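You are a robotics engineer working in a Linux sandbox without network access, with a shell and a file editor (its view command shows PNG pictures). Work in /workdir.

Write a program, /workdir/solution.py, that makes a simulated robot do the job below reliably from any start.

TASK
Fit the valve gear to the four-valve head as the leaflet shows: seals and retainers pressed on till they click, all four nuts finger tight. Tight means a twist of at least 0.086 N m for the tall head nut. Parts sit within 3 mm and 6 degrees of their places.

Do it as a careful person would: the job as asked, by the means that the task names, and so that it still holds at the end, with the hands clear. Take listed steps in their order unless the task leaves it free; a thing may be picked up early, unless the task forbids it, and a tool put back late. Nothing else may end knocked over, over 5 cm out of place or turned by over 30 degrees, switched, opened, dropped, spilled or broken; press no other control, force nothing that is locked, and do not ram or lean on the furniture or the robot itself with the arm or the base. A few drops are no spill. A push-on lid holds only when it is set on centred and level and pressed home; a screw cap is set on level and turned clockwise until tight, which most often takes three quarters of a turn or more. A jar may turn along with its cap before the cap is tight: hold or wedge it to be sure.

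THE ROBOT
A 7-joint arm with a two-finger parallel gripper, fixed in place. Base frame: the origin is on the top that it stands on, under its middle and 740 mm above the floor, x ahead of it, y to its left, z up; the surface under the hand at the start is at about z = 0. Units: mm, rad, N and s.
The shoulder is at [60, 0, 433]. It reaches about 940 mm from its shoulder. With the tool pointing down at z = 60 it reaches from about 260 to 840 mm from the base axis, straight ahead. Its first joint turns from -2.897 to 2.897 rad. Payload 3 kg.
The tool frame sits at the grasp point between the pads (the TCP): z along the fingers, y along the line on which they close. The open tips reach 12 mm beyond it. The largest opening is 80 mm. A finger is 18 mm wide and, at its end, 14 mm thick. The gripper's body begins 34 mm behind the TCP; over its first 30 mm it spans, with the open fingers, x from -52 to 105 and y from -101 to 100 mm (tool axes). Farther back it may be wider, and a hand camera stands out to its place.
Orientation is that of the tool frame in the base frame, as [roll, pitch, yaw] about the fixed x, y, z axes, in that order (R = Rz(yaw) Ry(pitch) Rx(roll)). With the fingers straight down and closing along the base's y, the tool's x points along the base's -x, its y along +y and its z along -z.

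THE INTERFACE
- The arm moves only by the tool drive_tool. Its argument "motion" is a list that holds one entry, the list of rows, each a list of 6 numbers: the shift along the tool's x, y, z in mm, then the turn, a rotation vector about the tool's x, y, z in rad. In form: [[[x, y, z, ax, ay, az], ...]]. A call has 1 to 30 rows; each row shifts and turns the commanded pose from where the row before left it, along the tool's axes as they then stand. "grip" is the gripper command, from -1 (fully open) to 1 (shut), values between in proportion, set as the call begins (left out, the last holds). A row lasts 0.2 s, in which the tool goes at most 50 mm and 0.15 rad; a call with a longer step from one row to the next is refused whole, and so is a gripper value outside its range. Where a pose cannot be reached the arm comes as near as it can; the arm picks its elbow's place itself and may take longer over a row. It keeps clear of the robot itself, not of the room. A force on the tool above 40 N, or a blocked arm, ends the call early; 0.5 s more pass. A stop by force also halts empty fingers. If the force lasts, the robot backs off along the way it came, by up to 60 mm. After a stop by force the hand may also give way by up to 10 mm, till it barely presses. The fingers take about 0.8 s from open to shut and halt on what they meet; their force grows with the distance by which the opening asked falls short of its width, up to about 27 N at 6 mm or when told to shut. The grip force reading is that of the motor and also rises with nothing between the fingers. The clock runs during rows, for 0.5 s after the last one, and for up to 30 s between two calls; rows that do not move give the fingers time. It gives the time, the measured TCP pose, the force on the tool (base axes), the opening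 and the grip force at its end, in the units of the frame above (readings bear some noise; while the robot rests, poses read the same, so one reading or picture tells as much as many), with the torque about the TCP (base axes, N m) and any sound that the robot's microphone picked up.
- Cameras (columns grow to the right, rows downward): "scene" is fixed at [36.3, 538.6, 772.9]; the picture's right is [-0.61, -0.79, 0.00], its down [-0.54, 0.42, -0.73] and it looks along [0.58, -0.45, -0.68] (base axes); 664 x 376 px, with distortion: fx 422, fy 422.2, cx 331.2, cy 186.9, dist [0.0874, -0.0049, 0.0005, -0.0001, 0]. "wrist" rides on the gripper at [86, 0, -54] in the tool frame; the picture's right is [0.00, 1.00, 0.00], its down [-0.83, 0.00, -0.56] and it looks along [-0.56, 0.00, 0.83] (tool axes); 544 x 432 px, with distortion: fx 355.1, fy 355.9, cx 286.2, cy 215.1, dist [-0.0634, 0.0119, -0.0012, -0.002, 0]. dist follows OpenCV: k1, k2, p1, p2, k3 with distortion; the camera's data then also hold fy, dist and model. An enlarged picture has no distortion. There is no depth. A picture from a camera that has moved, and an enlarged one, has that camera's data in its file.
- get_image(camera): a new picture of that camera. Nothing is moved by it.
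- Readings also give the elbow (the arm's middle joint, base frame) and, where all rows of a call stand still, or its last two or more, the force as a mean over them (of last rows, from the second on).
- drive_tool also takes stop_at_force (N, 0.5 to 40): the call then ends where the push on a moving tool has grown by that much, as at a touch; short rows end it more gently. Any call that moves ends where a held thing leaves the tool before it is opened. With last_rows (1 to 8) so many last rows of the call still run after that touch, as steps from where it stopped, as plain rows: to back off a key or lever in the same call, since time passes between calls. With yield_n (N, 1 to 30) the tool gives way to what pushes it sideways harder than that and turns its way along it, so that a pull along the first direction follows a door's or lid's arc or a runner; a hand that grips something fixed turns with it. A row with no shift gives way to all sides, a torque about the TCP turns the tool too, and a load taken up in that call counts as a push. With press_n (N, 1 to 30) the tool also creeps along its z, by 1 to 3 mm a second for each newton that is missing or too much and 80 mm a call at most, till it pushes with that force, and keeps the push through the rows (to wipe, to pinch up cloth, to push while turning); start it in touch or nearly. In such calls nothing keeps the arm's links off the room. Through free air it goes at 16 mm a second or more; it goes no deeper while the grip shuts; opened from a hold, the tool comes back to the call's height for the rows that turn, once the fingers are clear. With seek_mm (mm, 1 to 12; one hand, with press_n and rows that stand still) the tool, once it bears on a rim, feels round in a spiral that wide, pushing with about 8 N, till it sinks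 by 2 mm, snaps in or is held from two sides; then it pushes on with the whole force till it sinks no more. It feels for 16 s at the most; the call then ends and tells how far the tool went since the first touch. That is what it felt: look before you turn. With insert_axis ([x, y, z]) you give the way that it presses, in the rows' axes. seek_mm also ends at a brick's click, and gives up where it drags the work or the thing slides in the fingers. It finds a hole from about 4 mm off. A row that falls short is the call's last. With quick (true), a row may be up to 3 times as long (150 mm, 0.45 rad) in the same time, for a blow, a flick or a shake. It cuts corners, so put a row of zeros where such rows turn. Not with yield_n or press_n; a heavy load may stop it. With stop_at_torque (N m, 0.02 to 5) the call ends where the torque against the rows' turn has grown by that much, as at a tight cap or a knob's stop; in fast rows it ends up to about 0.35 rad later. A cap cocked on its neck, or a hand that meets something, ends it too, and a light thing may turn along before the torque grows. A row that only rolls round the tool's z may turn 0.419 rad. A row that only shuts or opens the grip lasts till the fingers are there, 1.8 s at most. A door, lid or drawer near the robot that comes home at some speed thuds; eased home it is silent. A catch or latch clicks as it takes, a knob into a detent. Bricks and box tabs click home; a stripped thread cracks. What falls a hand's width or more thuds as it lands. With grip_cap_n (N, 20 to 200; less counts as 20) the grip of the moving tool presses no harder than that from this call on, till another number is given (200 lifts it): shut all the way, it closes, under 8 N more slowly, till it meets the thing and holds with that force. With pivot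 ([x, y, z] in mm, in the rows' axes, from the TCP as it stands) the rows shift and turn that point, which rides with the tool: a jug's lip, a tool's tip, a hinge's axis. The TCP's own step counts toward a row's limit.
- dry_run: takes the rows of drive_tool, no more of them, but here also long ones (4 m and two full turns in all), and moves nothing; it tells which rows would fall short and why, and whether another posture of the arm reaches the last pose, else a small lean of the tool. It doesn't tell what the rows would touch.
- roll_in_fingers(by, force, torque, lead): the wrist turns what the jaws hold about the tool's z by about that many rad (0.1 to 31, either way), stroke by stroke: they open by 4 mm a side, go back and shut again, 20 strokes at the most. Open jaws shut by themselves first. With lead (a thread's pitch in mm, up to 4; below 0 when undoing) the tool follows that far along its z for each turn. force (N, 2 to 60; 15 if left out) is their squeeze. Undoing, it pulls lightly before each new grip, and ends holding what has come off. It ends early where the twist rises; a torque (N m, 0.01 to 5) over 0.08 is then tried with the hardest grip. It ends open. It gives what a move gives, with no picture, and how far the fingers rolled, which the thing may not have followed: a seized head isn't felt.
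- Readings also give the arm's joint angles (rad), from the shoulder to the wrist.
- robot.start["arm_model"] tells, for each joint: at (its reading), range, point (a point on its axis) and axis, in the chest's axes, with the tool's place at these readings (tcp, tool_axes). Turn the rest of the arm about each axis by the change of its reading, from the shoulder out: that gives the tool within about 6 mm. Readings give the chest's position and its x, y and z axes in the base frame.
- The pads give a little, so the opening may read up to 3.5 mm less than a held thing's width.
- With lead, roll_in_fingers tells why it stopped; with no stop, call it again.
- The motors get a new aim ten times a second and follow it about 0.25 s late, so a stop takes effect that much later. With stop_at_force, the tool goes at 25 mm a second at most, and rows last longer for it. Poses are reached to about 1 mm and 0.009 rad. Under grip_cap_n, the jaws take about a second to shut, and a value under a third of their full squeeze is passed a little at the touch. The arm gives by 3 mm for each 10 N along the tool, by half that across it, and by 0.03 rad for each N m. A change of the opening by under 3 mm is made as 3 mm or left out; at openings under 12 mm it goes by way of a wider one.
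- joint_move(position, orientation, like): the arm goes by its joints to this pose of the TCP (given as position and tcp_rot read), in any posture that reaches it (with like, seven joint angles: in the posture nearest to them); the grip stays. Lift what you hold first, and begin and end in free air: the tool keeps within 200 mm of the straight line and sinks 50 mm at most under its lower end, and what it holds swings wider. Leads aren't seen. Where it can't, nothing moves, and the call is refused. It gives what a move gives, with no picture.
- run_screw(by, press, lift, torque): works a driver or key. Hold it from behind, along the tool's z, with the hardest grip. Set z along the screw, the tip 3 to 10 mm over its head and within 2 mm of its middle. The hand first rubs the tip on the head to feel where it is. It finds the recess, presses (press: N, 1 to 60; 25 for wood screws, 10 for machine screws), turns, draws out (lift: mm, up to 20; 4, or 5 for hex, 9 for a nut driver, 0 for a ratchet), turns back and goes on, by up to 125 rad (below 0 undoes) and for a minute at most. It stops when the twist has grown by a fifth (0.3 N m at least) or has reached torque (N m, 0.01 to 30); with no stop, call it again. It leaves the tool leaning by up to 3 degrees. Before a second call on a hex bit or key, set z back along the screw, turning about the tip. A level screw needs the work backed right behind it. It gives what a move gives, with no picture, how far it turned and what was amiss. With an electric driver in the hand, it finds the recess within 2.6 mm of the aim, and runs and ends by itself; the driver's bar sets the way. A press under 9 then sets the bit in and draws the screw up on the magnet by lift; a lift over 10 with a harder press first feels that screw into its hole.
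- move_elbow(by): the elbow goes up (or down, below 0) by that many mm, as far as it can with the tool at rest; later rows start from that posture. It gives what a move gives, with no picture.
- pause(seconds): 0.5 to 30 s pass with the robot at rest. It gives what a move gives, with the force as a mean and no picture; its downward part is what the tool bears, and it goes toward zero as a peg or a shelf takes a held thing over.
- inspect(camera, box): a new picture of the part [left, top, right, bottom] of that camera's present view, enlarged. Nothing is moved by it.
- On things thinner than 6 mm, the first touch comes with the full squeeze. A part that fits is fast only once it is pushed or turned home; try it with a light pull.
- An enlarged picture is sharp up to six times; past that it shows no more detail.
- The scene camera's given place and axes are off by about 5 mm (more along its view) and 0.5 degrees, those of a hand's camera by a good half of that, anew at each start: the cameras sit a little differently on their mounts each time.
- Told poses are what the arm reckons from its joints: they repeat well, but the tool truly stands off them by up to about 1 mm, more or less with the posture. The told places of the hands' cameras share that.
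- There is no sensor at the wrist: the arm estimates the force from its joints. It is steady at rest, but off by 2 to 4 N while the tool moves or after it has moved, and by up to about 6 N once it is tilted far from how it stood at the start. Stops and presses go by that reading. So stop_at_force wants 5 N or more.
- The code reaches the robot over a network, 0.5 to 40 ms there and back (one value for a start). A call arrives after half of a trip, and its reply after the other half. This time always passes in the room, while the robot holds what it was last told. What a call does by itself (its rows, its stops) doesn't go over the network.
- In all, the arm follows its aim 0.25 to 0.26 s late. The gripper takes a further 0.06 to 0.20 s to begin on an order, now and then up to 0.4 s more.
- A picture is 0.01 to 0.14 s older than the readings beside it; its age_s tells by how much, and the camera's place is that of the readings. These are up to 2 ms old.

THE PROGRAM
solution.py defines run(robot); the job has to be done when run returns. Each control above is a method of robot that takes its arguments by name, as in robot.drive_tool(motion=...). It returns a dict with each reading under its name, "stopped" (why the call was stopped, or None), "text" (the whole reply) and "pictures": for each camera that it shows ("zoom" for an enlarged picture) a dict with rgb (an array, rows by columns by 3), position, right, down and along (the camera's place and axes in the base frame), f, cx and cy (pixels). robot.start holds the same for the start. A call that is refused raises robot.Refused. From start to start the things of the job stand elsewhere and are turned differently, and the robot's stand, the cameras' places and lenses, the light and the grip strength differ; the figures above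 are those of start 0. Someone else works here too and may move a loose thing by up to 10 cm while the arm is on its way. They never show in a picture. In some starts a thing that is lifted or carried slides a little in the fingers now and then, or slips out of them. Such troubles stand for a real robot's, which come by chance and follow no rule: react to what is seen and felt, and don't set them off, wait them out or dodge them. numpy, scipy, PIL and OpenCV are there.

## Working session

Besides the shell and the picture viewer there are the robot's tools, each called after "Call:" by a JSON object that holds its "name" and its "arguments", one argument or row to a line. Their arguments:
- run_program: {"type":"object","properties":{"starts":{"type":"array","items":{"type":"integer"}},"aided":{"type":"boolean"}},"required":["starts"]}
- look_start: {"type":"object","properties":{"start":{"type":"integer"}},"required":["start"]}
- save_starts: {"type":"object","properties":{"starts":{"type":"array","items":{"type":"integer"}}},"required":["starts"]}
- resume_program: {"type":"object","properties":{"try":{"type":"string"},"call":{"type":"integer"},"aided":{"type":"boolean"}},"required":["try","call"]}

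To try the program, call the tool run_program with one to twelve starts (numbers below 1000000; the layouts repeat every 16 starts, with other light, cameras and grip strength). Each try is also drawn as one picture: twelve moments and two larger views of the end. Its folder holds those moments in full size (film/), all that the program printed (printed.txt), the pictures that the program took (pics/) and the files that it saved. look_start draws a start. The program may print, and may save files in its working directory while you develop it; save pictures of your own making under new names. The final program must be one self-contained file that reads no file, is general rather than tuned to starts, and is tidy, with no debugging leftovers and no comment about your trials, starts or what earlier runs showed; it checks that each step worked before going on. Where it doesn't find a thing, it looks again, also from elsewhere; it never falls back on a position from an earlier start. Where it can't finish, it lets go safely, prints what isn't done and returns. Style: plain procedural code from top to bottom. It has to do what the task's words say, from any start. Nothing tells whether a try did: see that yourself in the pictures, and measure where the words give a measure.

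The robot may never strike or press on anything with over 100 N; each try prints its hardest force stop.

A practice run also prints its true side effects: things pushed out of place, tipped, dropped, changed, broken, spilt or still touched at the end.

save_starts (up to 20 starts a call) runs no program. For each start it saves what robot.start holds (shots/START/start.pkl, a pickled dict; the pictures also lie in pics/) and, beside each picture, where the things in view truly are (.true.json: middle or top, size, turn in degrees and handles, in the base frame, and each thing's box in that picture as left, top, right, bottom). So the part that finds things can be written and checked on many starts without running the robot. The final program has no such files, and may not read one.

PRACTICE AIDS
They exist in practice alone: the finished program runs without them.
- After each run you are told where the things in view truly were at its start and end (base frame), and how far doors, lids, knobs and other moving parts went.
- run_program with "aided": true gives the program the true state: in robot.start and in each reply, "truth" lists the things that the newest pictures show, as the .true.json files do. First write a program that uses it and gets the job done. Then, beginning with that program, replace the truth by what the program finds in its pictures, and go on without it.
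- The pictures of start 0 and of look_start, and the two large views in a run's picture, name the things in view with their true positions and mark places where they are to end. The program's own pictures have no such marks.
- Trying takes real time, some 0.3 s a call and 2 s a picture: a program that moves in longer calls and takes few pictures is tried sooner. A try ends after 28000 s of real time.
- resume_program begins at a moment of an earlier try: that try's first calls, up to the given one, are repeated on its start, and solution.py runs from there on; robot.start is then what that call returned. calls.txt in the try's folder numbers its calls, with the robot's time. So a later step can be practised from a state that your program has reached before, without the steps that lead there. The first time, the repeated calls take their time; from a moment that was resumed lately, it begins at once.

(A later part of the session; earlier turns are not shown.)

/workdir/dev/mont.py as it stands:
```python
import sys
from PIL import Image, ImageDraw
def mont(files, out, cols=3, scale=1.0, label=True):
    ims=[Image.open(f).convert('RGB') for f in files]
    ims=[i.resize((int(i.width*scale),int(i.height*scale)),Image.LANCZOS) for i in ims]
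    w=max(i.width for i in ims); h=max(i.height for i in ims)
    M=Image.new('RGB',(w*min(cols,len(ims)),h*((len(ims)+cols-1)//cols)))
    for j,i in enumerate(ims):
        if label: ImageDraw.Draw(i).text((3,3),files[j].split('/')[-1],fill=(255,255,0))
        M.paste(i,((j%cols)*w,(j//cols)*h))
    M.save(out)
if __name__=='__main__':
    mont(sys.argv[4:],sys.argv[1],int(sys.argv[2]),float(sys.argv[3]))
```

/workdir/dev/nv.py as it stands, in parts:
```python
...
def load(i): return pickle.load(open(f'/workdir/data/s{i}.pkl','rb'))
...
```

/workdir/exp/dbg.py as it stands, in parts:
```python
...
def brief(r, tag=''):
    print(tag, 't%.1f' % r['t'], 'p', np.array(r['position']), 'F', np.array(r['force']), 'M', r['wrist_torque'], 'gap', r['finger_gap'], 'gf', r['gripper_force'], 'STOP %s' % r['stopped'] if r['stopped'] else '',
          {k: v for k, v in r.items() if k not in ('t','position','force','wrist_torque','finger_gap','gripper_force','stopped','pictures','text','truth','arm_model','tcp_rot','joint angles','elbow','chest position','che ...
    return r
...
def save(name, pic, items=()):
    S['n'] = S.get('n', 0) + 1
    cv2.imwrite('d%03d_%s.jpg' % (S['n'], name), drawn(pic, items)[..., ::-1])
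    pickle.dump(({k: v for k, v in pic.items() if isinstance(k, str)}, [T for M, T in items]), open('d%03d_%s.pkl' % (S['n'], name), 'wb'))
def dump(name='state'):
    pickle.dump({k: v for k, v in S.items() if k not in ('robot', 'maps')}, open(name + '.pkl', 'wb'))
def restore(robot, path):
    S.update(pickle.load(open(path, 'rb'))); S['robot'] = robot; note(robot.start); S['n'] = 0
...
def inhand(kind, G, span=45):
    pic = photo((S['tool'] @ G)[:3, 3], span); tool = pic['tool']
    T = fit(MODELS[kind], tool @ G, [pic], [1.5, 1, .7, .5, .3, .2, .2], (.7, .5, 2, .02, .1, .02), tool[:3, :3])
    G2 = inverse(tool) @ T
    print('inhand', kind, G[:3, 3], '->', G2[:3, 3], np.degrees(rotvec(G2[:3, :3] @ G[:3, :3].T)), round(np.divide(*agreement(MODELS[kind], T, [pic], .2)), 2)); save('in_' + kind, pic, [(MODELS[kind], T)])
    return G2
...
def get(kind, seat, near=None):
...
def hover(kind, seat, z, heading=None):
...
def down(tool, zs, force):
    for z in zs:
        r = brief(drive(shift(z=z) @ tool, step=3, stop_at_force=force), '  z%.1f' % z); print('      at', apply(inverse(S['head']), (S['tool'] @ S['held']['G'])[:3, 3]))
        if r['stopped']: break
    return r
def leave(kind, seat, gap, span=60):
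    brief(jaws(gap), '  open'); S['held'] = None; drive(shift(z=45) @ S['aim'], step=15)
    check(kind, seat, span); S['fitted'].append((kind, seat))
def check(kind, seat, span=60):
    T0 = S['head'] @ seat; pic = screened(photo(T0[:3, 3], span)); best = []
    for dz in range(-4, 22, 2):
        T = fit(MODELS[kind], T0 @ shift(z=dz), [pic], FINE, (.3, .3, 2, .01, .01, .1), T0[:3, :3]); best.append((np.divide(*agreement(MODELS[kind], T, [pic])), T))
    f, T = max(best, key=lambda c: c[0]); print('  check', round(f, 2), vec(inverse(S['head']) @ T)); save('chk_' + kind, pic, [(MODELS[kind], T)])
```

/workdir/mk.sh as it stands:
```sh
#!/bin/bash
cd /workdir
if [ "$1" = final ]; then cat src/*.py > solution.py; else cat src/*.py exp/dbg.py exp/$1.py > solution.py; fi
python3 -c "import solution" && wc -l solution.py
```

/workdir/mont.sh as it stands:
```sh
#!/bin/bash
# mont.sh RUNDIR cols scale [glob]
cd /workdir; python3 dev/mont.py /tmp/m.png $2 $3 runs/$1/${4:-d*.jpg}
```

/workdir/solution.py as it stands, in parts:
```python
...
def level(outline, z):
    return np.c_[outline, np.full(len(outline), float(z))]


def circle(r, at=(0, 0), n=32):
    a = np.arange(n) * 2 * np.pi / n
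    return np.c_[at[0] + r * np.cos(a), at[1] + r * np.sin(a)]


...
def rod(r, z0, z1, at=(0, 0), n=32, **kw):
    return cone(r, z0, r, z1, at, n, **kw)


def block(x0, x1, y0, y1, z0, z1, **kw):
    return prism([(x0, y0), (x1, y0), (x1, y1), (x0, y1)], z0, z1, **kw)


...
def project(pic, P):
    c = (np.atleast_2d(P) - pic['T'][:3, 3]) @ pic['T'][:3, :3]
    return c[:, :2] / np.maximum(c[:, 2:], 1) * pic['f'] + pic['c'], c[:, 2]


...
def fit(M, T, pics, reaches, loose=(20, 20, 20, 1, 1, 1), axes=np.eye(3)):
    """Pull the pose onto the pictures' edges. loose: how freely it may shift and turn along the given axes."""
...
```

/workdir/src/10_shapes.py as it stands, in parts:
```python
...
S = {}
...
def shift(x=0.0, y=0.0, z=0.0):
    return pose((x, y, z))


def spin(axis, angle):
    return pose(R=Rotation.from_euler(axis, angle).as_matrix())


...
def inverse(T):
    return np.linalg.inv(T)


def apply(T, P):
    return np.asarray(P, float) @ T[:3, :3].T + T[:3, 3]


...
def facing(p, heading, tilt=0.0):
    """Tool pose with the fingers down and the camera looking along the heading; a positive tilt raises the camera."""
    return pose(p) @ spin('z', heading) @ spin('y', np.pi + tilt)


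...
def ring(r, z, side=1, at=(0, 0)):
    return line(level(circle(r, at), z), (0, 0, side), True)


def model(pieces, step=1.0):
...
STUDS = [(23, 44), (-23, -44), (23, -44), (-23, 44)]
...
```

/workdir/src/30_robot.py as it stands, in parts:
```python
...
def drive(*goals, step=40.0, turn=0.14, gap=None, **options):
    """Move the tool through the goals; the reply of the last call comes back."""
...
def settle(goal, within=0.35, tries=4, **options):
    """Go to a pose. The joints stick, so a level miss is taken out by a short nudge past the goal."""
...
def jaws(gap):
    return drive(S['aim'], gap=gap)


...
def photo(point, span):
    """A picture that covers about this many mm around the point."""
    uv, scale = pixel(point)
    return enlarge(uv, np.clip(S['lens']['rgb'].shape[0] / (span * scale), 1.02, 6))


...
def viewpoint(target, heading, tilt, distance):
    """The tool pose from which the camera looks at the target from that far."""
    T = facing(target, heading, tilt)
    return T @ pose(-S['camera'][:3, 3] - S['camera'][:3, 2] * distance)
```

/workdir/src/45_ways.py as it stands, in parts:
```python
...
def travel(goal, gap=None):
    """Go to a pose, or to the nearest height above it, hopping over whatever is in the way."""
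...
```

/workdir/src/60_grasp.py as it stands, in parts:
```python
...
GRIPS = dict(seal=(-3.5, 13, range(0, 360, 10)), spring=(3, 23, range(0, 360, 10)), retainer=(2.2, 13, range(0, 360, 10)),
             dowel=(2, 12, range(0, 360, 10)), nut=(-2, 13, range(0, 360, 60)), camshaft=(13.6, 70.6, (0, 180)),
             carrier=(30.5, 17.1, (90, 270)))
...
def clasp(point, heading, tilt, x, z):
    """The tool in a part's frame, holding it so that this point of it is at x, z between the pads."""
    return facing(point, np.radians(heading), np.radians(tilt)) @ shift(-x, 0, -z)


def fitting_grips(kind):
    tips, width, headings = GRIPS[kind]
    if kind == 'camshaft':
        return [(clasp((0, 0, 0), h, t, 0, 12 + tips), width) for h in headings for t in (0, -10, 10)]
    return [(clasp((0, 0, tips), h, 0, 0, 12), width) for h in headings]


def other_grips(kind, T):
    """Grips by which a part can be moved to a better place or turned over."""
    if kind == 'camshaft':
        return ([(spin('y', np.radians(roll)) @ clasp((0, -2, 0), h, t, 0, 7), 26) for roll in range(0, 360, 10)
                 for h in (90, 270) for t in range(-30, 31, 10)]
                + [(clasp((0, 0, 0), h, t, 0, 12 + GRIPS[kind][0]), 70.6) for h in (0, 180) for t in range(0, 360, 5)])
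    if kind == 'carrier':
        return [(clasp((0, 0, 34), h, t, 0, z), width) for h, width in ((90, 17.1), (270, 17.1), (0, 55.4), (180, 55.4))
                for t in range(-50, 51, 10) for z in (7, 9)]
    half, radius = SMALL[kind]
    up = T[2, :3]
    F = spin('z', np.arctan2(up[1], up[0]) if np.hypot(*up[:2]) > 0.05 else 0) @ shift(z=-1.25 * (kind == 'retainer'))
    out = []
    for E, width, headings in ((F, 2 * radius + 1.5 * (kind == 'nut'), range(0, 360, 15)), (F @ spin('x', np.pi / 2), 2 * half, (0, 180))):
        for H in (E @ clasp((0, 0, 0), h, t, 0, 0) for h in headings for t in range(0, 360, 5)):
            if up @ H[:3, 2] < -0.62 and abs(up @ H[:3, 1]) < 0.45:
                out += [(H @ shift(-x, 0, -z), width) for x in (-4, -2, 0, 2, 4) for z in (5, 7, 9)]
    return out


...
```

```bash
cd /workdir && python3 - <<'E'
import re
p='src/60_grasp.py'; s=open(p).read()
s=s.replace("camshaft=(13.6, 70.6, (0, 180)),","camshaft=(11.7, 26.8, (0, 180)),")
s=s.replace("return [(clasp((0, 0, 0), h, t, 0, 12 + tips), width) for h in headings for t in (0, -10, 10)]",
 "return [(clasp((0, -45.6, 0), h, t, 0, 12 + tips), width) for h in headings for t in range(-24, 25, 6)]")
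s=s.replace("""        return ([(spin('y', np.radians(roll)) @ clasp((0, -2, 0), h, t, 0, 7), 26) for roll in range(0, 360, 10)
                 for h in (90, 270) for t in range(-30, 31, 10)]
                + [(clasp((0, 0, 0), h, t, 0, 12 + GRIPS[kind][0]), 70.6) for h in (0, 180) for t in range(0, 360, 5)])""",
"""        return [(clasp((0, -45.6, 0), h, t, 0, 12 + GRIPS[kind][0]), 26.8) for h in (0, 180) for t in range(0, 360, 5)]""")
open(p,'w').write(s)
E
cat > exp/e7.py <<'E'
def run(robot):
    restore(robot, '/workdir/runs/015_start0/state.pkl')
    kind = 'camshaft'; seat = shift(z=89)
    way = get(kind, seat, (400, 44)); brief(robot.pause(seconds=1), 'wait')
    G = inhand(kind, S['held']['G'], 130)
    tool = hover(kind, seat, 55); dump('cam')
    settle(shift(z=34) @ tool); down(tool, (14,), 8); settle(shift(z=10) @ tool); down(tool, (5, 2, 0, -2), 8)
    leave(kind, seat, 33, 140)
    dump()
E
./mk.sh e7
```

```text
1281 solution.py
```

Call:
{"name": "resume_program", "arguments": {
  "try": "015_start0",
  "call": 168
}}

```text
start 0: the program ran to its end; ended at 276 s after 31 calls; force stops 0; side effects: none; picture: runs/017_start0/film.png
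truly, at the start (base frame, mm): valve spring middle [702.0, 180.0, 17.0], turned -33.0 degrees; valve spring middle [625.0, -116.0, 29.0], turned -119.0 degrees; valve spring middle [875.0, -5.0, 29.0], turned 36.0 degrees; valve spring middle [555.0, 153.0, 29.0], turned -93.0 degrees; camshaft middle [404.0, 48.0, 32.0], turned 172.0 degrees; hollow dowel middle [240.0, 52.0, 20.0], turned -64.0 degrees; hollow dowel middle [471.0, 123.0, 20.0], turned 87.0 degrees; rocker carrier middle [275.0, -40.0, 32.0], turned 180.0 degrees; stem seal middle [436.0, 132.0, 18.0], turned -91.0 degrees; spring retainer middle [783.0, -74.0, 18.0], turned 55.0 degrees; stem seal middle [567.0, -108.0, 18.0], turned 160.0 degrees; spring retainer middle [737.0, -110.0, 18.0], turned 154.0 degrees; stem seal middle [877.0, -96.0, 18.0], turned -39.0 degrees; spring retainer middle [507.0, -115.0, 18.0], turned 158.0 degrees; stem seal middle [832.0, -115.0, 18.0], turned -5.0 degrees; spring retainer middle [796.0, 48.0, 18.0], turned -61.0 degrees
truly, at the end (base frame, mm): valve spring middle [702.0, 180.0, 17.0], turned -33.0 degrees; valve spring middle [625.0, -116.0, 29.0], turned -119.0 degrees; valve spring middle [507.0, -5.0, 84.0], turned 66.0 degrees; valve spring middle [555.0, 153.0, 29.0], turned -93.0 degrees; camshaft middle [540.0, 15.0, 90.0], turned 180.0 degrees; hollow dowel middle [240.0, 52.0, 20.0], turned -64.0 degrees; hollow dowel middle [471.0, 123.0, 20.0], turned 87.0 degrees; rocker carrier middle [275.0, -40.0, 32.0], turned 180.0 degrees; stem seal middle [436.0, 132.0, 18.0], turned -91.0 degrees; stem seal middle [567.0, -108.0, 18.0], turned 160.0 degrees; spring retainer middle [737.0, -110.0, 18.0], turned 154.0 degrees; stem seal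 middle [507.0, -5.0, 84.0], turned -51.0 degrees; spring retainer middle [507.0, -115.0, 18.0], turned 158.0 degrees; spring retainer middle [796.0, 48.0, 18.0], turned -61.0 degrees; tall head nut middle [516.0, 149.0, 19.0], turned -157.0 degrees; tall head nut middle [337.0, 154.0, 19.0], turned -137.0 degrees
  examine camshaft 0.64 [402.58  44.11  32.92] [ 0.06  0.01 -0.67] 3
  plan 0.09 width 26.8 tool z [-0.09 -0.03 -1.  ] G [ -0.  -45.6  23.7] set None
  hover 0.71 [ 0.3  -0.17 -0.07] 3
  down t256.4 p [411.4  90.   54.7] F [-0.9 -0.7  0.2] M [0.2, -0.06, 0.0] gap 34.6 gf 0.1  
  miss [-0.06  0.25 -0.14 -0.11  0.02  0.06]
  shut t257.3 p [411.4  90.   54.8] F [-1.2 -0.7  0.7] M [0.33, -0.01, -0.01] gap 26.4 gf 26.7  
  lift t258.4 p [411.2  89.3  67.1] F [-0.6  0.6 -1. ] M [0.12, 0.07, -0.18] gap 26.2 gf 26.6  
  cpu 5.9
wait t260.0 p [411.2  89.3  67. ] F [-0.6  0.5 -1.1] M [0.13, 0.06, -0.18] gap 26.2 gf 27.0  
inhand camshaft [  0.   -45.9   23.76] -> [ -0.35 -45.57  24.53] [0.14 0.63 0.18] 0.74
head [ 540.09   10.36    0.64   -0.      0.   -179.9 ] 0.8
inhand camshaft [  0.   -45.9   23.76] -> [ -0.43 -45.57  24.71] [0.12 0.6  0.03] 0.74
  z14.0 t266.1 p [542.6  55.9 128.7] F [ 1.3 -1.2 -1.6] M [0.34, 0.21, -0.14] gap 26.2 gf 27.5  
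      at [ -0.44  -0.11 103.17]
  z5.0 t271.1 p [542.2  56.  120. ] F [ 0.4  0.1 -2.6] M [0.26, 0.22, 0.09] gap 26.2 gf 27.0  
      at [-0.04 -0.21 94.47]
  z2.0 t271.8 p [541.9  56.2 116.8] F [-1.4  0.2 -1.1] M [0.33, -0.07, 0.02] gap 26.2 gf 26.1  
      at [ 0.26 -0.42 91.27]
  z0.0 t272.5 p [542.   55.9 114.7] F [-1.3 -0.4 -1.8] M [0.29, 0.08, -0.12] gap 26.2 gf 27.0  
      at [ 0.21 -0.12 89.17]
  z-2.0 t273.2 p [542.   55.9 114.2] F [-1.6  2.1  0.9] M [0.17, 0.07, -0.1] gap 26.2 gf 27.2  
      at [ 0.15 -0.07 88.76]
  open t274.7 p [542.4  55.7 112.7] F [-0.9  0.5  1.2] M [0.06, 0.05, -0.06] gap 33.3 gf 0.0  
  check 0.73 [-0.39 -0.27 88.89 -0.27 -0.02  0.11]
```

```bash
cd /workdir
tail -3 runs/017_start0/calls.txt | cut -c1-200
cat > exp/e8.py <<'E'
def run(robot):
    restore(robot, '/workdir/runs/017_start0/state.pkl')
    kind = 'dowel'
    for at, near, h in ((STUDS[0], (240, 52), 90), (STUDS[1], (471, 123), 90)):
        seat = shift(*at, 89)
        way = get(kind, seat, near)
        tool = hover(kind, seat, 65, np.radians(h))
        settle(shift(z=43) @ tool); down(tool, (34, 20), 8); settle(shift(z=14) @ tool);  down(tool, (11.5,), 8)
        leave(kind, seat, 17, 50)
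    dump()
E
./mk.sh e8
```

```text
197 274.7 s drive_tool
198 275.8 s drive_tool
199 275.8 s inspect
1282 solution.py
```

Call:
{"name": "resume_program", "arguments": {
  "try": "017_start0",
  "call": 199
}}

```text
start 0: the program ran to its end; ended at 398 s after 93 calls; force stops 0; side effects: none; picture: runs/018_start0/film.png
truly, at the start (base frame, mm): valve spring middle [702.0, 180.0, 17.0], turned -33.0 degrees; valve spring middle [625.0, -116.0, 29.0], turned -119.0 degrees; valve spring middle [875.0, -5.0, 29.0], turned 36.0 degrees; valve spring middle [555.0, 153.0, 29.0], turned -93.0 degrees; camshaft middle [404.0, 48.0, 32.0], turned 172.0 degrees; hollow dowel middle [240.0, 52.0, 20.0], turned -64.0 degrees; hollow dowel middle [471.0, 123.0, 20.0], turned 87.0 degrees; rocker carrier middle [275.0, -40.0, 32.0], turned 180.0 degrees; stem seal middle [436.0, 132.0, 18.0], turned -91.0 degrees; spring retainer middle [783.0, -74.0, 18.0], turned 55.0 degrees; stem seal middle [567.0, -108.0, 18.0], turned 160.0 degrees; spring retainer middle [737.0, -110.0, 18.0], turned 154.0 degrees; stem seal middle [877.0, -96.0, 18.0], turned -39.0 degrees; spring retainer middle [507.0, -115.0, 18.0], turned 158.0 degrees; stem seal middle [832.0, -115.0, 18.0], turned -5.0 degrees; spring retainer middle [796.0, 48.0, 18.0], turned -61.0 degrees
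truly, at the end (base frame, mm): valve spring middle [702.0, 180.0, 17.0], turned -33.0 degrees; valve spring middle [625.0, -116.0, 29.0], turned -119.0 degrees; valve spring middle [507.0, -5.0, 84.0], turned 66.0 degrees; valve spring middle [555.0, 153.0, 29.0], turned -93.0 degrees; camshaft middle [540.0, 15.0, 90.0], turned -180.0 degrees; hollow dowel middle [517.0, -34.0, 94.0], turned 56.0 degrees; hollow dowel middle [563.0, 54.0, 94.0], turned 26.0 degrees; rocker carrier middle [275.0, -40.0, 32.0], turned 180.0 degrees; stem seal middle [436.0, 132.0, 18.0], turned -91.0 degrees; spring retainer middle [783.0, -74.0, 18.0], turned 55.0 degrees; spring retainer middle [737.0, -110.0, 18.0], turned 154.0 degrees; stem seal middle [507.0, -5.0, 84.0], turned -51.0 degrees; spring retainer middle [507.0, -115.0, 18.0], turned 158.0 degrees; stem seal middle [832.0, -115.0, 18.0], turned -5.0 degrees; spring retainer middle [796.0, 48.0, 18.0], turned -61.0 degrees; tall head nut middle [516.0, 149.0, 19.0], turned -157.0 degrees
place [ 166.02  -80.06   19.92   -0.1    -0.06 -120.04]
  set t298.2 p [375.4  93.9  27.1] F [-0.2  1.6  0.2] M [0.28, 0.03, -0.03] gap 11.1 gf 27.0  
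  examine dowel 0.83 [373.67  90.18  20.64] [-0.82 -0.36  0.  ] 0
  plan 0.5 width 12 tool z [-0.  0. -1.] G [ 0. -0. 14.] set None
  hover 0.84 [ 0.22 -0.36  0.  ] 0
  down t325.1 p [374.3  89.8  35.1] F [0.4 1.2 1. ] M [0.15, 0.01, 0.06] gap 20.4 gf 0.1  
  miss [ 0.42  0.02 -0.45 -0.02 -0.11 -0.18]
  shut t326.0 p [374.3  89.8  35.1] F [0.5 1.2 1.1] M [0.16, 0.01, 0.06] gap 10.9 gf 27.1  
  lift t327.1 p [374.2  89.5  46.8] F [-0.2  0.9 -0.4] M [0.07, 0.04, 0.04] gap 10.9 gf 27.5  
  cpu 2.7
head [ 539.51    9.83    0.64    0.      0.   -179.97] 0.81
inhand dowel [-0.39  0.   14.45] -> [-0.44  0.13 15.37] [-0.17  2.85  0.  ] 0.75
  z34.0 t343.5 p [516.7 -33.5 139. ] F [-0.6  0.5  0.3] M [0.21, 0.0, -0.1] gap 10.9 gf 27.2  
      at [ 22.68  43.8  122.98]
  z20.0 t345.1 p [517.2 -33.6 124.9] F [-0.6  1.3  0.3] M [-0.11, -0.13, -0.08] gap 10.9 gf 26.8  
      at [ 22.2   43.9  108.88]
  z11.5 t351.0 p [516.9 -33.7 117. ] F [-1.  -0.8  0.4] M [0.3, -0.1, 0.03] gap 10.9 gf 27.2  
      at [ 22.5   44.   100.98]
  open t351.9 p [516.9 -33.7 117. ] F [-1.1 -0.8  0.5] M [0.3, -0.11, 0.05] gap 16.9 gf 0.2  
  check 0.9 [22.76 44.04 93.7  -0.01 -0.03 -0.65]
  examine dowel 0.89 [471.1  123.82  20.64] [ 0.92  0.09 -0.  ] 0
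  plan 0.0 width 12 tool z [-0.  0. -1.] G [ 0.  0. 14.] set None
  hover 0.87 [-0.64  0.13  0.  ] 0
  down t375.0 p [470.7 124.1  34.1] F [-1.1 -0.8  0.4] M [0.19, -0.22, 0.1] gap 19.6 gf 0.0  
  miss [-0.12  0.24  0.55  0.09  0.23 -0.2 ]
  shut t376.1 p [470.7 124.1  34.1] F [-1.1 -1.   0.4] M [0.2, -0.22, 0.1] gap 10.9 gf 27.1  
  lift t377.2 p [470.6 123.9  46.8] F [-0.4 -1.4  0.1] M [0.14, -0.01, -0.28] gap 10.9 gf 27.1  
  cpu 2.5
head [ 539.79    9.39    0.65   -0.      0.   -179.91] 0.72
inhand dowel [ 0.07  0.   13.45] -> [-0.21  0.14 14.07] [0.25 0.1  0.01] 0.9
  z34.0 t388.2 p [563.   54.4 138. ] F [-0.6  0.3 -1.3] M [-0.06, 0.05, 0.01] gap 10.9 gf 27.4  
      at [-23.41 -44.74 123.29]
  z20.0 t389.7 p [563.   54.2 123.6] F [0.  0.4 1.6] M [0.11, 0.1, -0.02] gap 10.9 gf 27.1  
      at [-23.44 -44.54 108.89]
  z11.5 t395.6 p [563.1  54.5 115.5] F [-0.1  0.8  2.2] M [0.05, -0.15, -0.1] gap 10.9 gf 27.1  
      at [-23.51 -44.84 100.79]
  open t397.1 p [563.1  54.5 115.4] F [-0.2 -0.1  2. ] M [0.04, -0.16, -0.07] gap 16.9 gf 0.1  
  check 0.6 [-23.08 -43.96  91.71  -0.03  -0.08  -0.15]
```

```bash
cd /workdir && tail -1 runs/018_start0/calls.txt; ls runs/018_start0/*.jpg; f=$(ls runs/018_start0/*chk*.jpg); python3 dev/mont.py /tmp/m.png 2 1 $f $(ls runs/018_start0/pics/*.png | tail -1) runs/018_start0/*in_dowel*.jpg
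```

```text
292 398.2 s inspect
runs/018_start0/d001_ex_dowel_88.jpg
runs/018_start0/d002_hov_dowel_89.jpg
runs/018_start0/d003_ex_dowel_82.jpg
runs/018_start0/d004_hov_dowel_84.jpg
runs/018_start0/d005_head.jpg
runs/018_start0/d006_in_dowel.jpg
runs/018_start0/d007_chk_dowel.jpg
runs/018_start0/d008_ex_dowel_89.jpg
runs/018_start0/d009_hov_dowel_86.jpg
runs/018_start0/d010_head.jpg
runs/018_start0/d011_in_dowel.jpg
runs/018_start0/d012_chk_dowel.jpg
```

View /tmp/m.png

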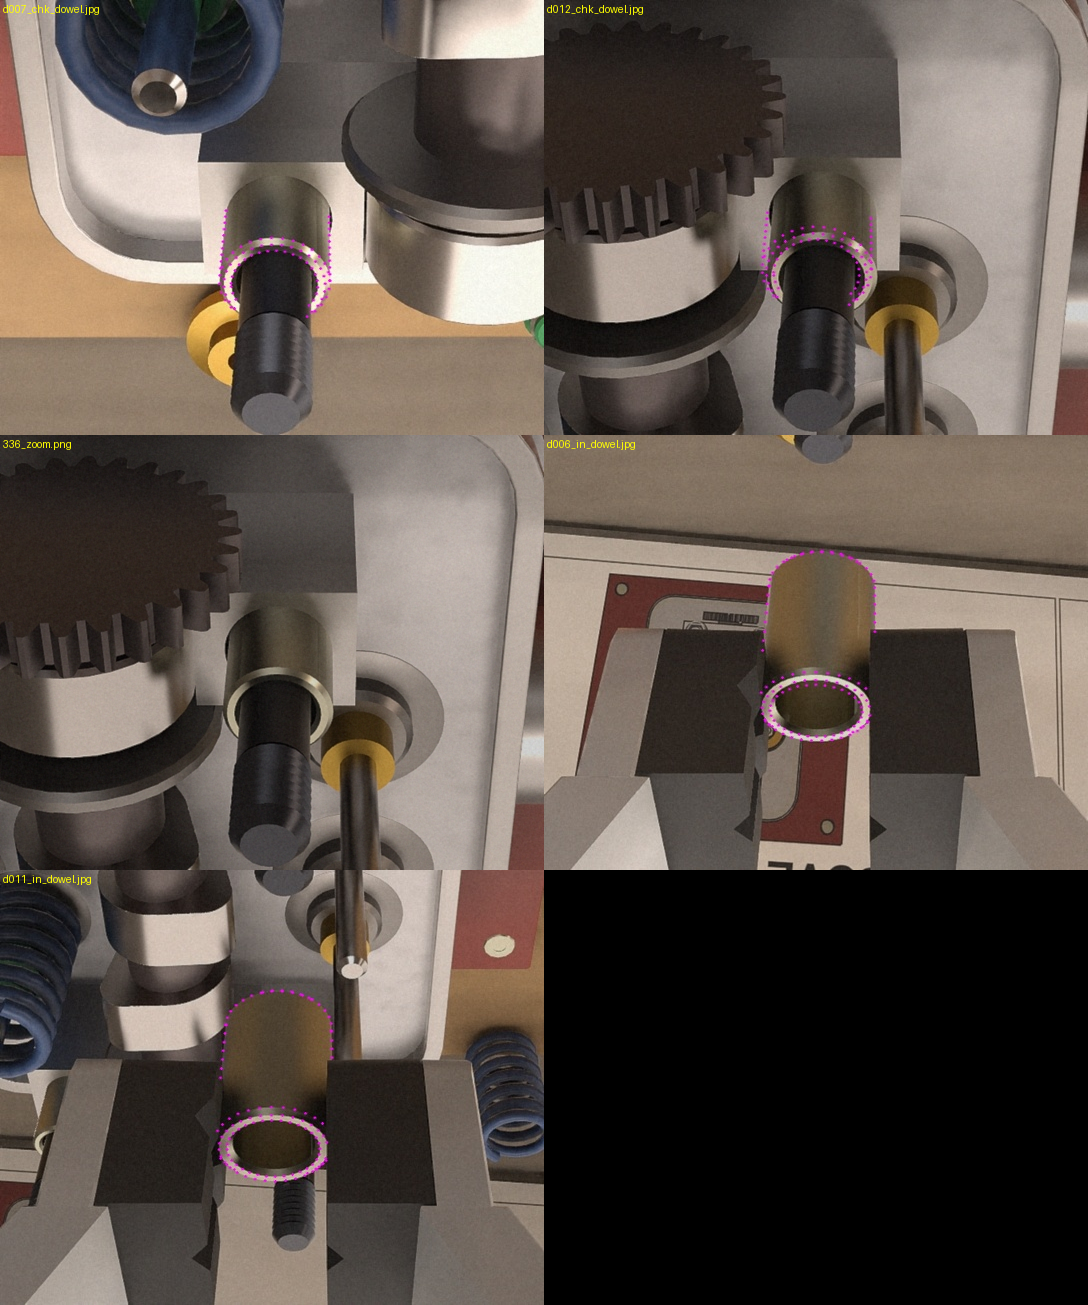

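```bash
cd /workdir && tail -2 runs/015_start0/calls.txt; cat > exp/e9.py <<'E'
def run(robot):
    restore(robot, '/workdir/runs/017_start0/state.pkl')
    a = np.arctan2(*S['head'][1::-1, 0])
    for at, h, t in ((STUDS[0], 90, 0.1), (STUDS[0], 135, 0.25)):
        p = apply(S['head'], (*at, 89))
        travel(viewpoint(p, a + np.radians(h), t, 135), 80)
        pic = photo(p, 26); save('cb', pic, [(model([ring(6.1, 89, at=at), ring(6.1, 85, at=at)]), S['head'])])
    for u, v in ((-135, 120), (-45, 120), (45, 120), (135, 120)):
        p = apply(S['leaflet'] @ spin('x', np.pi / 3), (u * 1.1, 75, 0))
        if u == -135: travel(viewpoint(apply(S['leaflet'] @ spin('x', np.pi / 3), (0, 100, 0)), a - np.pi / 2, 0, 330), 80)
        save('leaf', photo(p, 110))
E
./mk.sh e9
```

```text
217 288.2 s drive_tool
218 288.2 s inspect
1283 solution.py
```

Call:
{"name": "resume_program", "arguments": {
  "try": "017_start0",
  "call": 199
}}

```text
start 0: the program ran to its end; ended at 291 s after 13 calls; force stops 0; side effects: none; picture: runs/019_start0/film.png
truly, at the start (base frame, mm): valve spring middle [702.0, 180.0, 17.0], turned -33.0 degrees; valve spring middle [625.0, -116.0, 29.0], turned -119.0 degrees; valve spring middle [875.0, -5.0, 29.0], turned 36.0 degrees; valve spring middle [555.0, 153.0, 29.0], turned -93.0 degrees; camshaft middle [404.0, 48.0, 32.0], turned 172.0 degrees; hollow dowel middle [240.0, 52.0, 20.0], turned -64.0 degrees; hollow dowel middle [471.0, 123.0, 20.0], turned 87.0 degrees; rocker carrier middle [275.0, -40.0, 32.0], turned 180.0 degrees; stem seal middle [436.0, 132.0, 18.0], turned -91.0 degrees; spring retainer middle [783.0, -74.0, 18.0], turned 55.0 degrees; stem seal middle [567.0, -108.0,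 18.0], turned 160.0 degrees; spring retainer middle [737.0, -110.0, 18.0], turned 154.0 degrees; stem seal middle [877.0, -96.0, 18.0], turned -39.0 degrees; spring retainer middle [507.0, -115.0, 18.0], turned 158.0 degrees; stem seal middle [832.0, -115.0, 18.0], turned -5.0 degrees; spring retainer middle [796.0, 48.0, 18.0], turned -61.0 degrees
truly, at the end (base frame, mm): valve spring middle [702.0, 180.0, 17.0], turned -33.0 degrees; valve spring middle [625.0, -116.0, 29.0], turned -119.0 degrees; valve spring middle [507.0, -5.0, 84.0], turned 66.0 degrees; valve spring middle [555.0, 153.0, 29.0], turned -93.0 degrees; camshaft middle [540.0, 15.0, 90.0], turned 180.0 degrees; hollow dowel middle [240.0, 52.0, 20.0], turned -64.0 degrees; hollow dowel middle [471.0, 123.0, 20.0], turned 87.0 degrees; rocker carrier middle [275.0, -40.0, 32.0], turned 180.0 degrees; stem seal middle [436.0, 132.0, 18.0], turned -91.0 degrees; spring retainer middle [783.0, -74.0, 18.0], turned 55.0 degrees; stem seal middle [567.0, -108.0, 18.0], turned 160.0 degrees; spring retainer middle [737.0, -110.0, 18.0], turned 154.0 degrees; spring retainer middle [507.0, -115.0, 18.0], turned 158.0 degrees; stem seal middle [832.0, -115.0, 18.0], turned -5.0 degrees; spring retainer middle [796.0, 48.0, 18.0], turned -61.0 degrees; tall head nut middle [516.0, 149.0, 19.0], turned -157.0 degrees
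```

```bash
cd /workdir && ./mont.sh 019_start0 3 1
```

```text
(no output)
```

View /tmp/m.png

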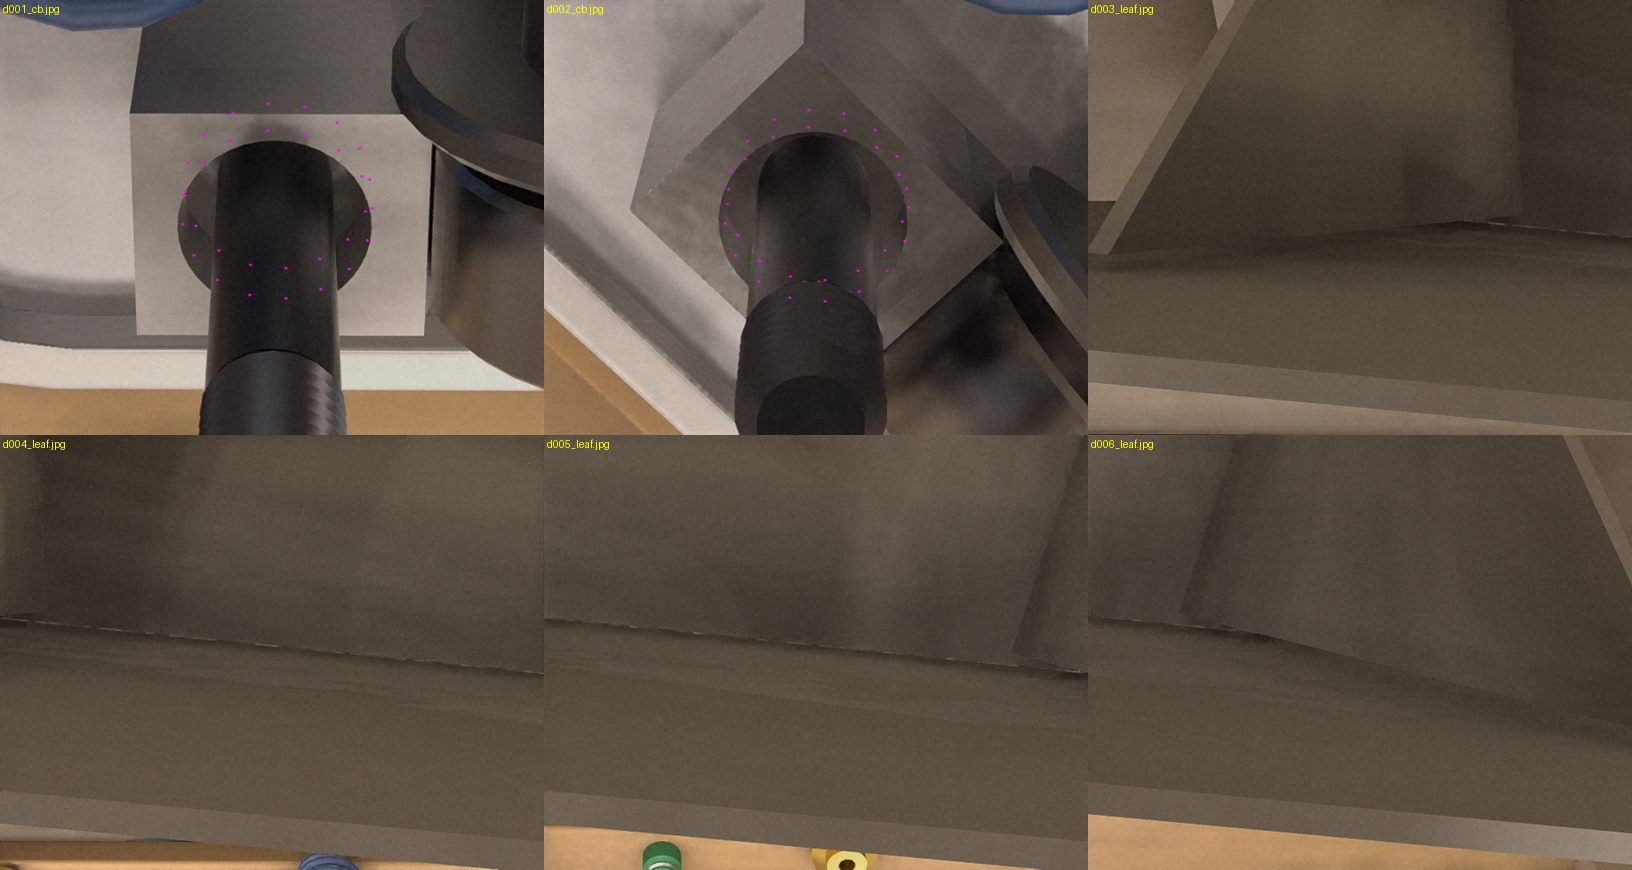

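```bash
cd /workdir && cat > /tmp/t.py <<'E'
import sys; sys.path.insert(0,'/workdir')
from solution import *
pic,Ts=pickle.load(open('runs/019_start0/d001_cb.pkl','rb')); H=Ts[0]; pic['screens']=[]
at=STUDS[0]
H=fit(model([ring(6.1,89,at=at),block(13.1,32,36,52,66,89,rims=(0,1),sides=False),rod(3.75,89,119,at,rims=(0,0))],.3),H,[pic],[1,.6,.3,.2],(2,2,.01,1e-5,1e-5,1e-5))
im=np.clip(pic['rgb'].astype(float)*2,0,255).astype(np.uint8); k=4
im=cv2.resize(im,None,fx=k,fy=k,interpolation=cv2.INTER_CUBIC)
for z,c in ((89,(255,0,255)),(85,(0,255,0)),(83,(0,255,255)),(81,(255,255,0))):
    for u,v in project(pic,apply(H,level(circle(6.1,at,90),z)))[0]: cv2.circle(im,(int((u+.5)*k),int((v+.5)*k)),1,c,-1)
cv2.imwrite('/tmp/m.png',im[480:1280,640:1560,::-1])
E
python3 /tmp/t.py
```

```text
(no output)
```

View /tmp/m.png

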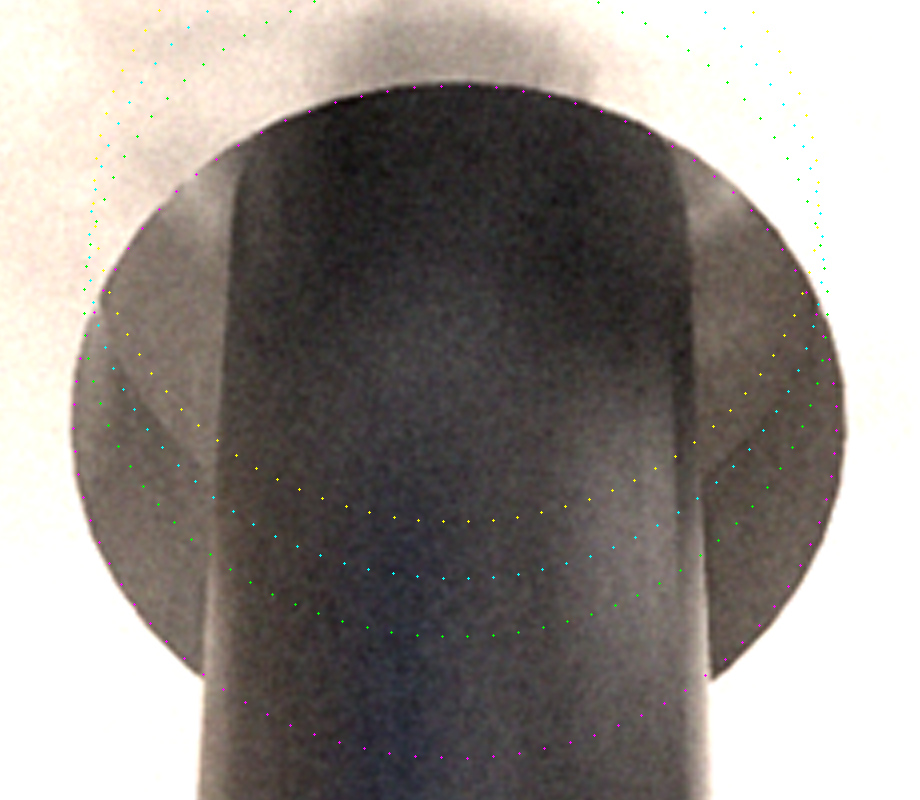

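```bash
cd /workdir && cat > exp/e9.py <<'E'
def run(robot):
    restore(robot, '/workdir/runs/018_start0/state.pkl')
    a = np.arctan2(*S['head'][1::-1, 0])
    for at, h in ((STUDS[0], 180),):
        T = facing(apply(S['head'], (*at, 12)), a + np.radians(h))
        travel(shift(z=135) @ T, 9); settle(shift(z=124) @ T); brief(settle(shift(z=104) @ T, step=4, stop_at_force=8))
        for z in (102, 100, 98, 96, 94, 92, 90, 88):
            r = brief(drive(shift(z=z) @ T, step=2, stop_at_force=30), 'z%d' % z); print('   tips', apply(inverse(S['head']), apply(S['tool'], (0, 0, 12))))
            if r['stopped']: break
        drive(shift(z=150) @ T, step=10); jaws(30); check('dowel', shift(*at, 91), 50)
    for u in (-135, -45, 45, 135):
        p = apply(S['leaflet'] @ spin('x', np.pi / 3), (u * 1.1, 75, 0))
        if u == -135: travel(viewpoint(apply(S['leaflet'] @ spin('x', np.pi / 3), (0, 100, 0)), a - np.pi / 2 + np.pi, 0, 330), 80)
        save('leaf', photo(p, 110))
E
./mk.sh e9
```

```text
1286 solution.py
```

Call:
{"name": "resume_program", "arguments": {
  "try": "018_start0",
  "call": 292
}}

```text
start 0: the program ran to its end; ended at 429 s after 29 calls; force stops 0; side effects: none; picture: runs/020_start0/film.png
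truly, at the start (base frame, mm): valve spring middle [702.0, 180.0, 17.0], turned -33.0 degrees; valve spring middle [625.0, -116.0, 29.0], turned -119.0 degrees; valve spring middle [875.0, -5.0, 29.0], turned 36.0 degrees; valve spring middle [555.0, 153.0, 29.0], turned -93.0 degrees; camshaft middle [404.0, 48.0, 32.0], turned 172.0 degrees; hollow dowel middle [240.0, 52.0, 20.0], turned -64.0 degrees; hollow dowel middle [471.0, 123.0, 20.0], turned 87.0 degrees; rocker carrier middle [275.0, -40.0, 32.0], turned 180.0 degrees; stem seal middle [436.0, 132.0, 18.0], turned -91.0 degrees; spring retainer middle [783.0, -74.0, 18.0], turned 55.0 degrees; stem seal middle [567.0, -108.0, 18.0], turned 160.0 degrees; spring retainer middle [737.0, -110.0, 18.0], turned 154.0 degrees; stem seal middle [877.0, -96.0, 18.0], turned -39.0 degrees; spring retainer middle [507.0, -115.0, 18.0], turned 158.0 degrees; stem seal middle [832.0, -115.0, 18.0], turned -5.0 degrees; spring retainer middle [796.0, 48.0, 18.0], turned -61.0 degrees
truly, at the end (base frame, mm): valve spring middle [702.0, 180.0, 17.0], turned -33.0 degrees; valve spring middle [625.0, -116.0, 29.0], turned -119.0 degrees; valve spring middle [507.0, -5.0, 84.0], turned 66.0 degrees; valve spring middle [555.0, 153.0, 29.0], turned -93.0 degrees; camshaft middle [540.0, 15.0, 90.0], turned -180.0 degrees; hollow dowel middle [517.0, -34.0, 92.0], turned 56.0 degrees; hollow dowel middle [563.0, 54.0, 94.0], turned 26.0 degrees; rocker carrier middle [275.0, -40.0, 32.0], turned 180.0 degrees; stem seal middle [436.0, 132.0, 18.0], turned -91.0 degrees; spring retainer middle [783.0, -74.0, 18.0], turned 55.0 degrees; stem seal middle [567.0, -108.0, 18.0], turned 160.0 degrees; spring retainer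 middle [737.0, -110.0, 18.0], turned 154.0 degrees; spring retainer middle [507.0, -115.0, 18.0], turned 158.0 degrees; stem seal middle [832.0, -115.0, 18.0], turned -5.0 degrees; spring retainer middle [796.0, 48.0, 18.0], turned -61.0 degrees; tall head nut middle [516.0, 149.0, 19.0], turned -157.0 degrees
 t414.5 p [517.3 -34.7 116.7] F [-1.4 -0.3  2.2] M [0.04, -0.04, -0.03] gap 9.8 gf 0.1  
z102 t415.3 p [517.2 -34.5 114.6] F [-1.7  0.2  1.3] M [-0.02, -0.11, -0.06] gap 9.8 gf 0.1  
   tips [ 22.68  43.86 101.95]
z100 t416.0 p [517.5 -34.7 114.2] F [-2.  -0.8  3.1] M [0.07, -0.01, -0.09] gap 9.8 gf 0.2  
   tips [ 22.38  44.06 101.55]
z98 t416.7 p [518.  -34.6 114. ] F [-2.7  0.1  6.5] M [0.03, -0.03, -0.05] gap 9.8 gf 0.2  
   tips [ 21.86  43.96 101.35]
z96 t417.4 p [518.  -34.3 113. ] F [-2.7 -1.1 10.5] M [-0.03, -0.01, -0.06] gap 9.8 gf 0.1  
   tips [ 21.83  43.65 100.35]
z94 t418.1 p [518.  -34.4 112.8] F [-4.4 -1.2 14.7] M [0.04, 0.04, -0.04] gap 9.8 gf 0.1  
   tips [ 21.86  43.75 100.15]
z92 t418.9 p [518.  -34.4 112.6] F [-6.6 -0.9 20.4] M [0.08, 0.09, -0.04] gap 9.8 gf 0.0  
   tips [21.86 43.74 99.95]
z90 t419.6 p [518.1 -34.6 112.4] F [-8.1 -0.8 25.6] M [0.16, 0.12, -0.04] gap 9.8 gf 0.0  
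   tips [21.76 43.91 99.76]
z88 t420.3 p [518.2 -34.6 112.2] F [-9.2 -0.9 28.3] M [0.2, 0.16, -0.04] gap 9.8 gf 0.1  
   tips [21.66 43.89 99.56]
  check 0.56 [22.99 43.76 93.31  0.08  0.01  0.04]
```

```bash
cd /workdir && ./mont.sh 020_start0 3 1
```

```text
(no output)
```

View /tmp/m.png

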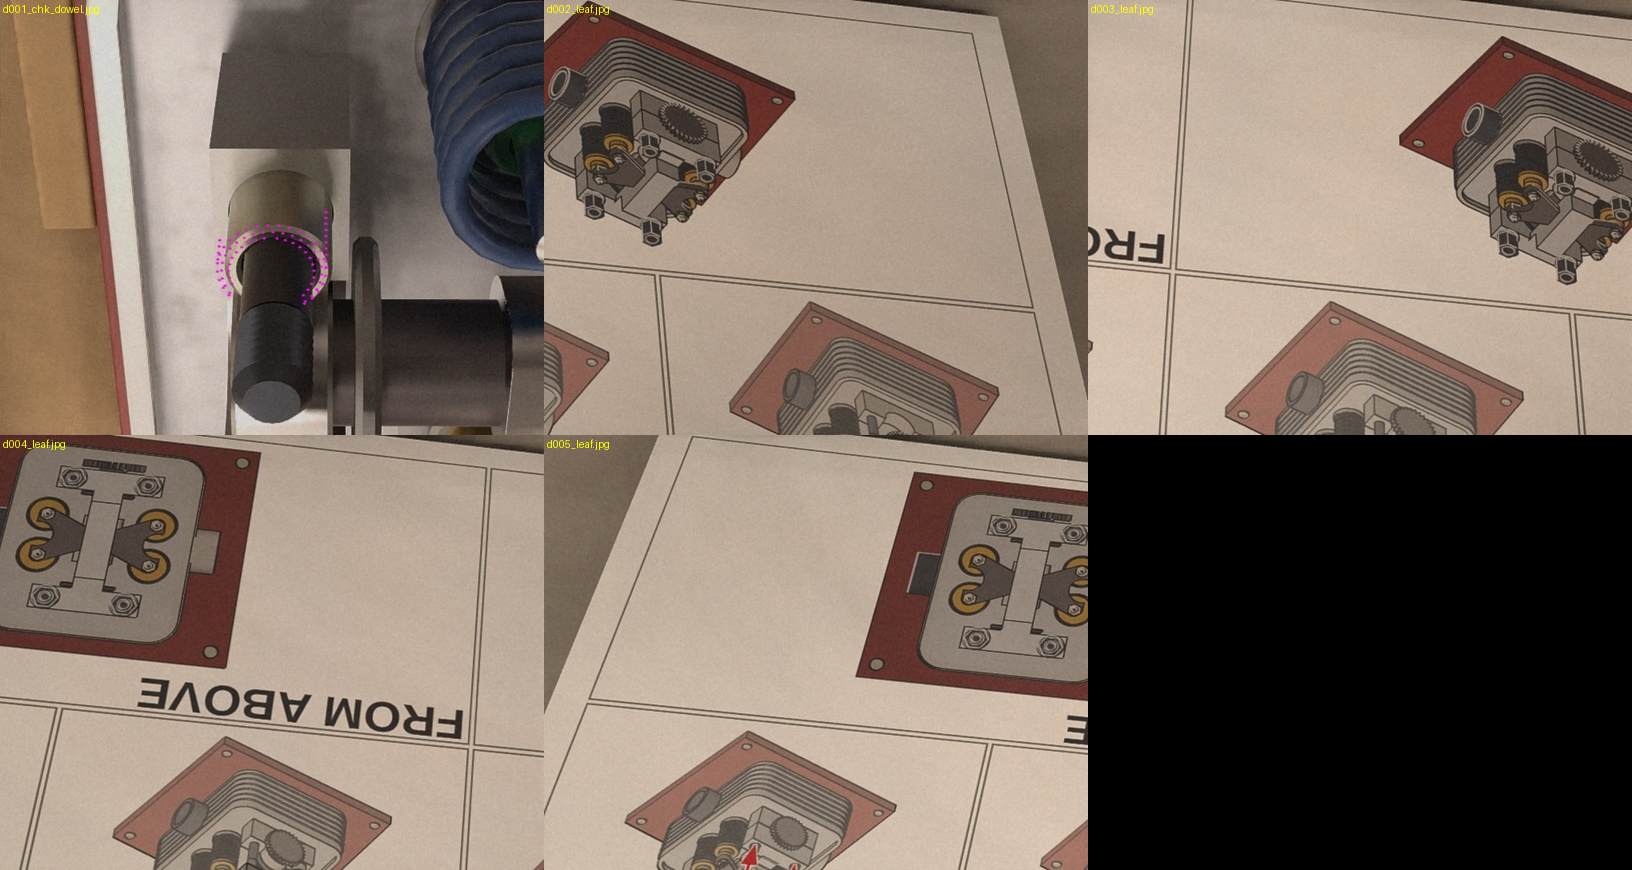

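```bash
cd /workdir
grep -c . runs/020_start0/calls.txt; grep -n "inspect" runs/020_start0/calls.txt | tail -6
cat > exp/e10.py <<'E'
def run(robot):
    restore(robot, '/workdir/runs/018_start0/state.pkl'); S['aim'] = S['tool']
    kind = 'carrier'; seat = shift(z=89)
    way = get(kind, seat, (275, -40))
    tool = hover(kind, seat, 55)
    settle(shift(z=35) @ tool); down(tool, (28, 16), 10); settle(shift(z=14) @ tool);  down(tool, (10, 6, 3, 1, -1, -3, -5, -7, -9), 30)
    leave(kind, seat, 25, 140)
    dump()
E
./mk.sh e10
```

```text
321
292:292 398.2 s inspect
315:315 423.4 s inspect
318:318 429.0 s inspect
319:319 429.0 s inspect
320:320 429.0 s inspect
321:321 429.1 s inspect
1280 solution.py
```

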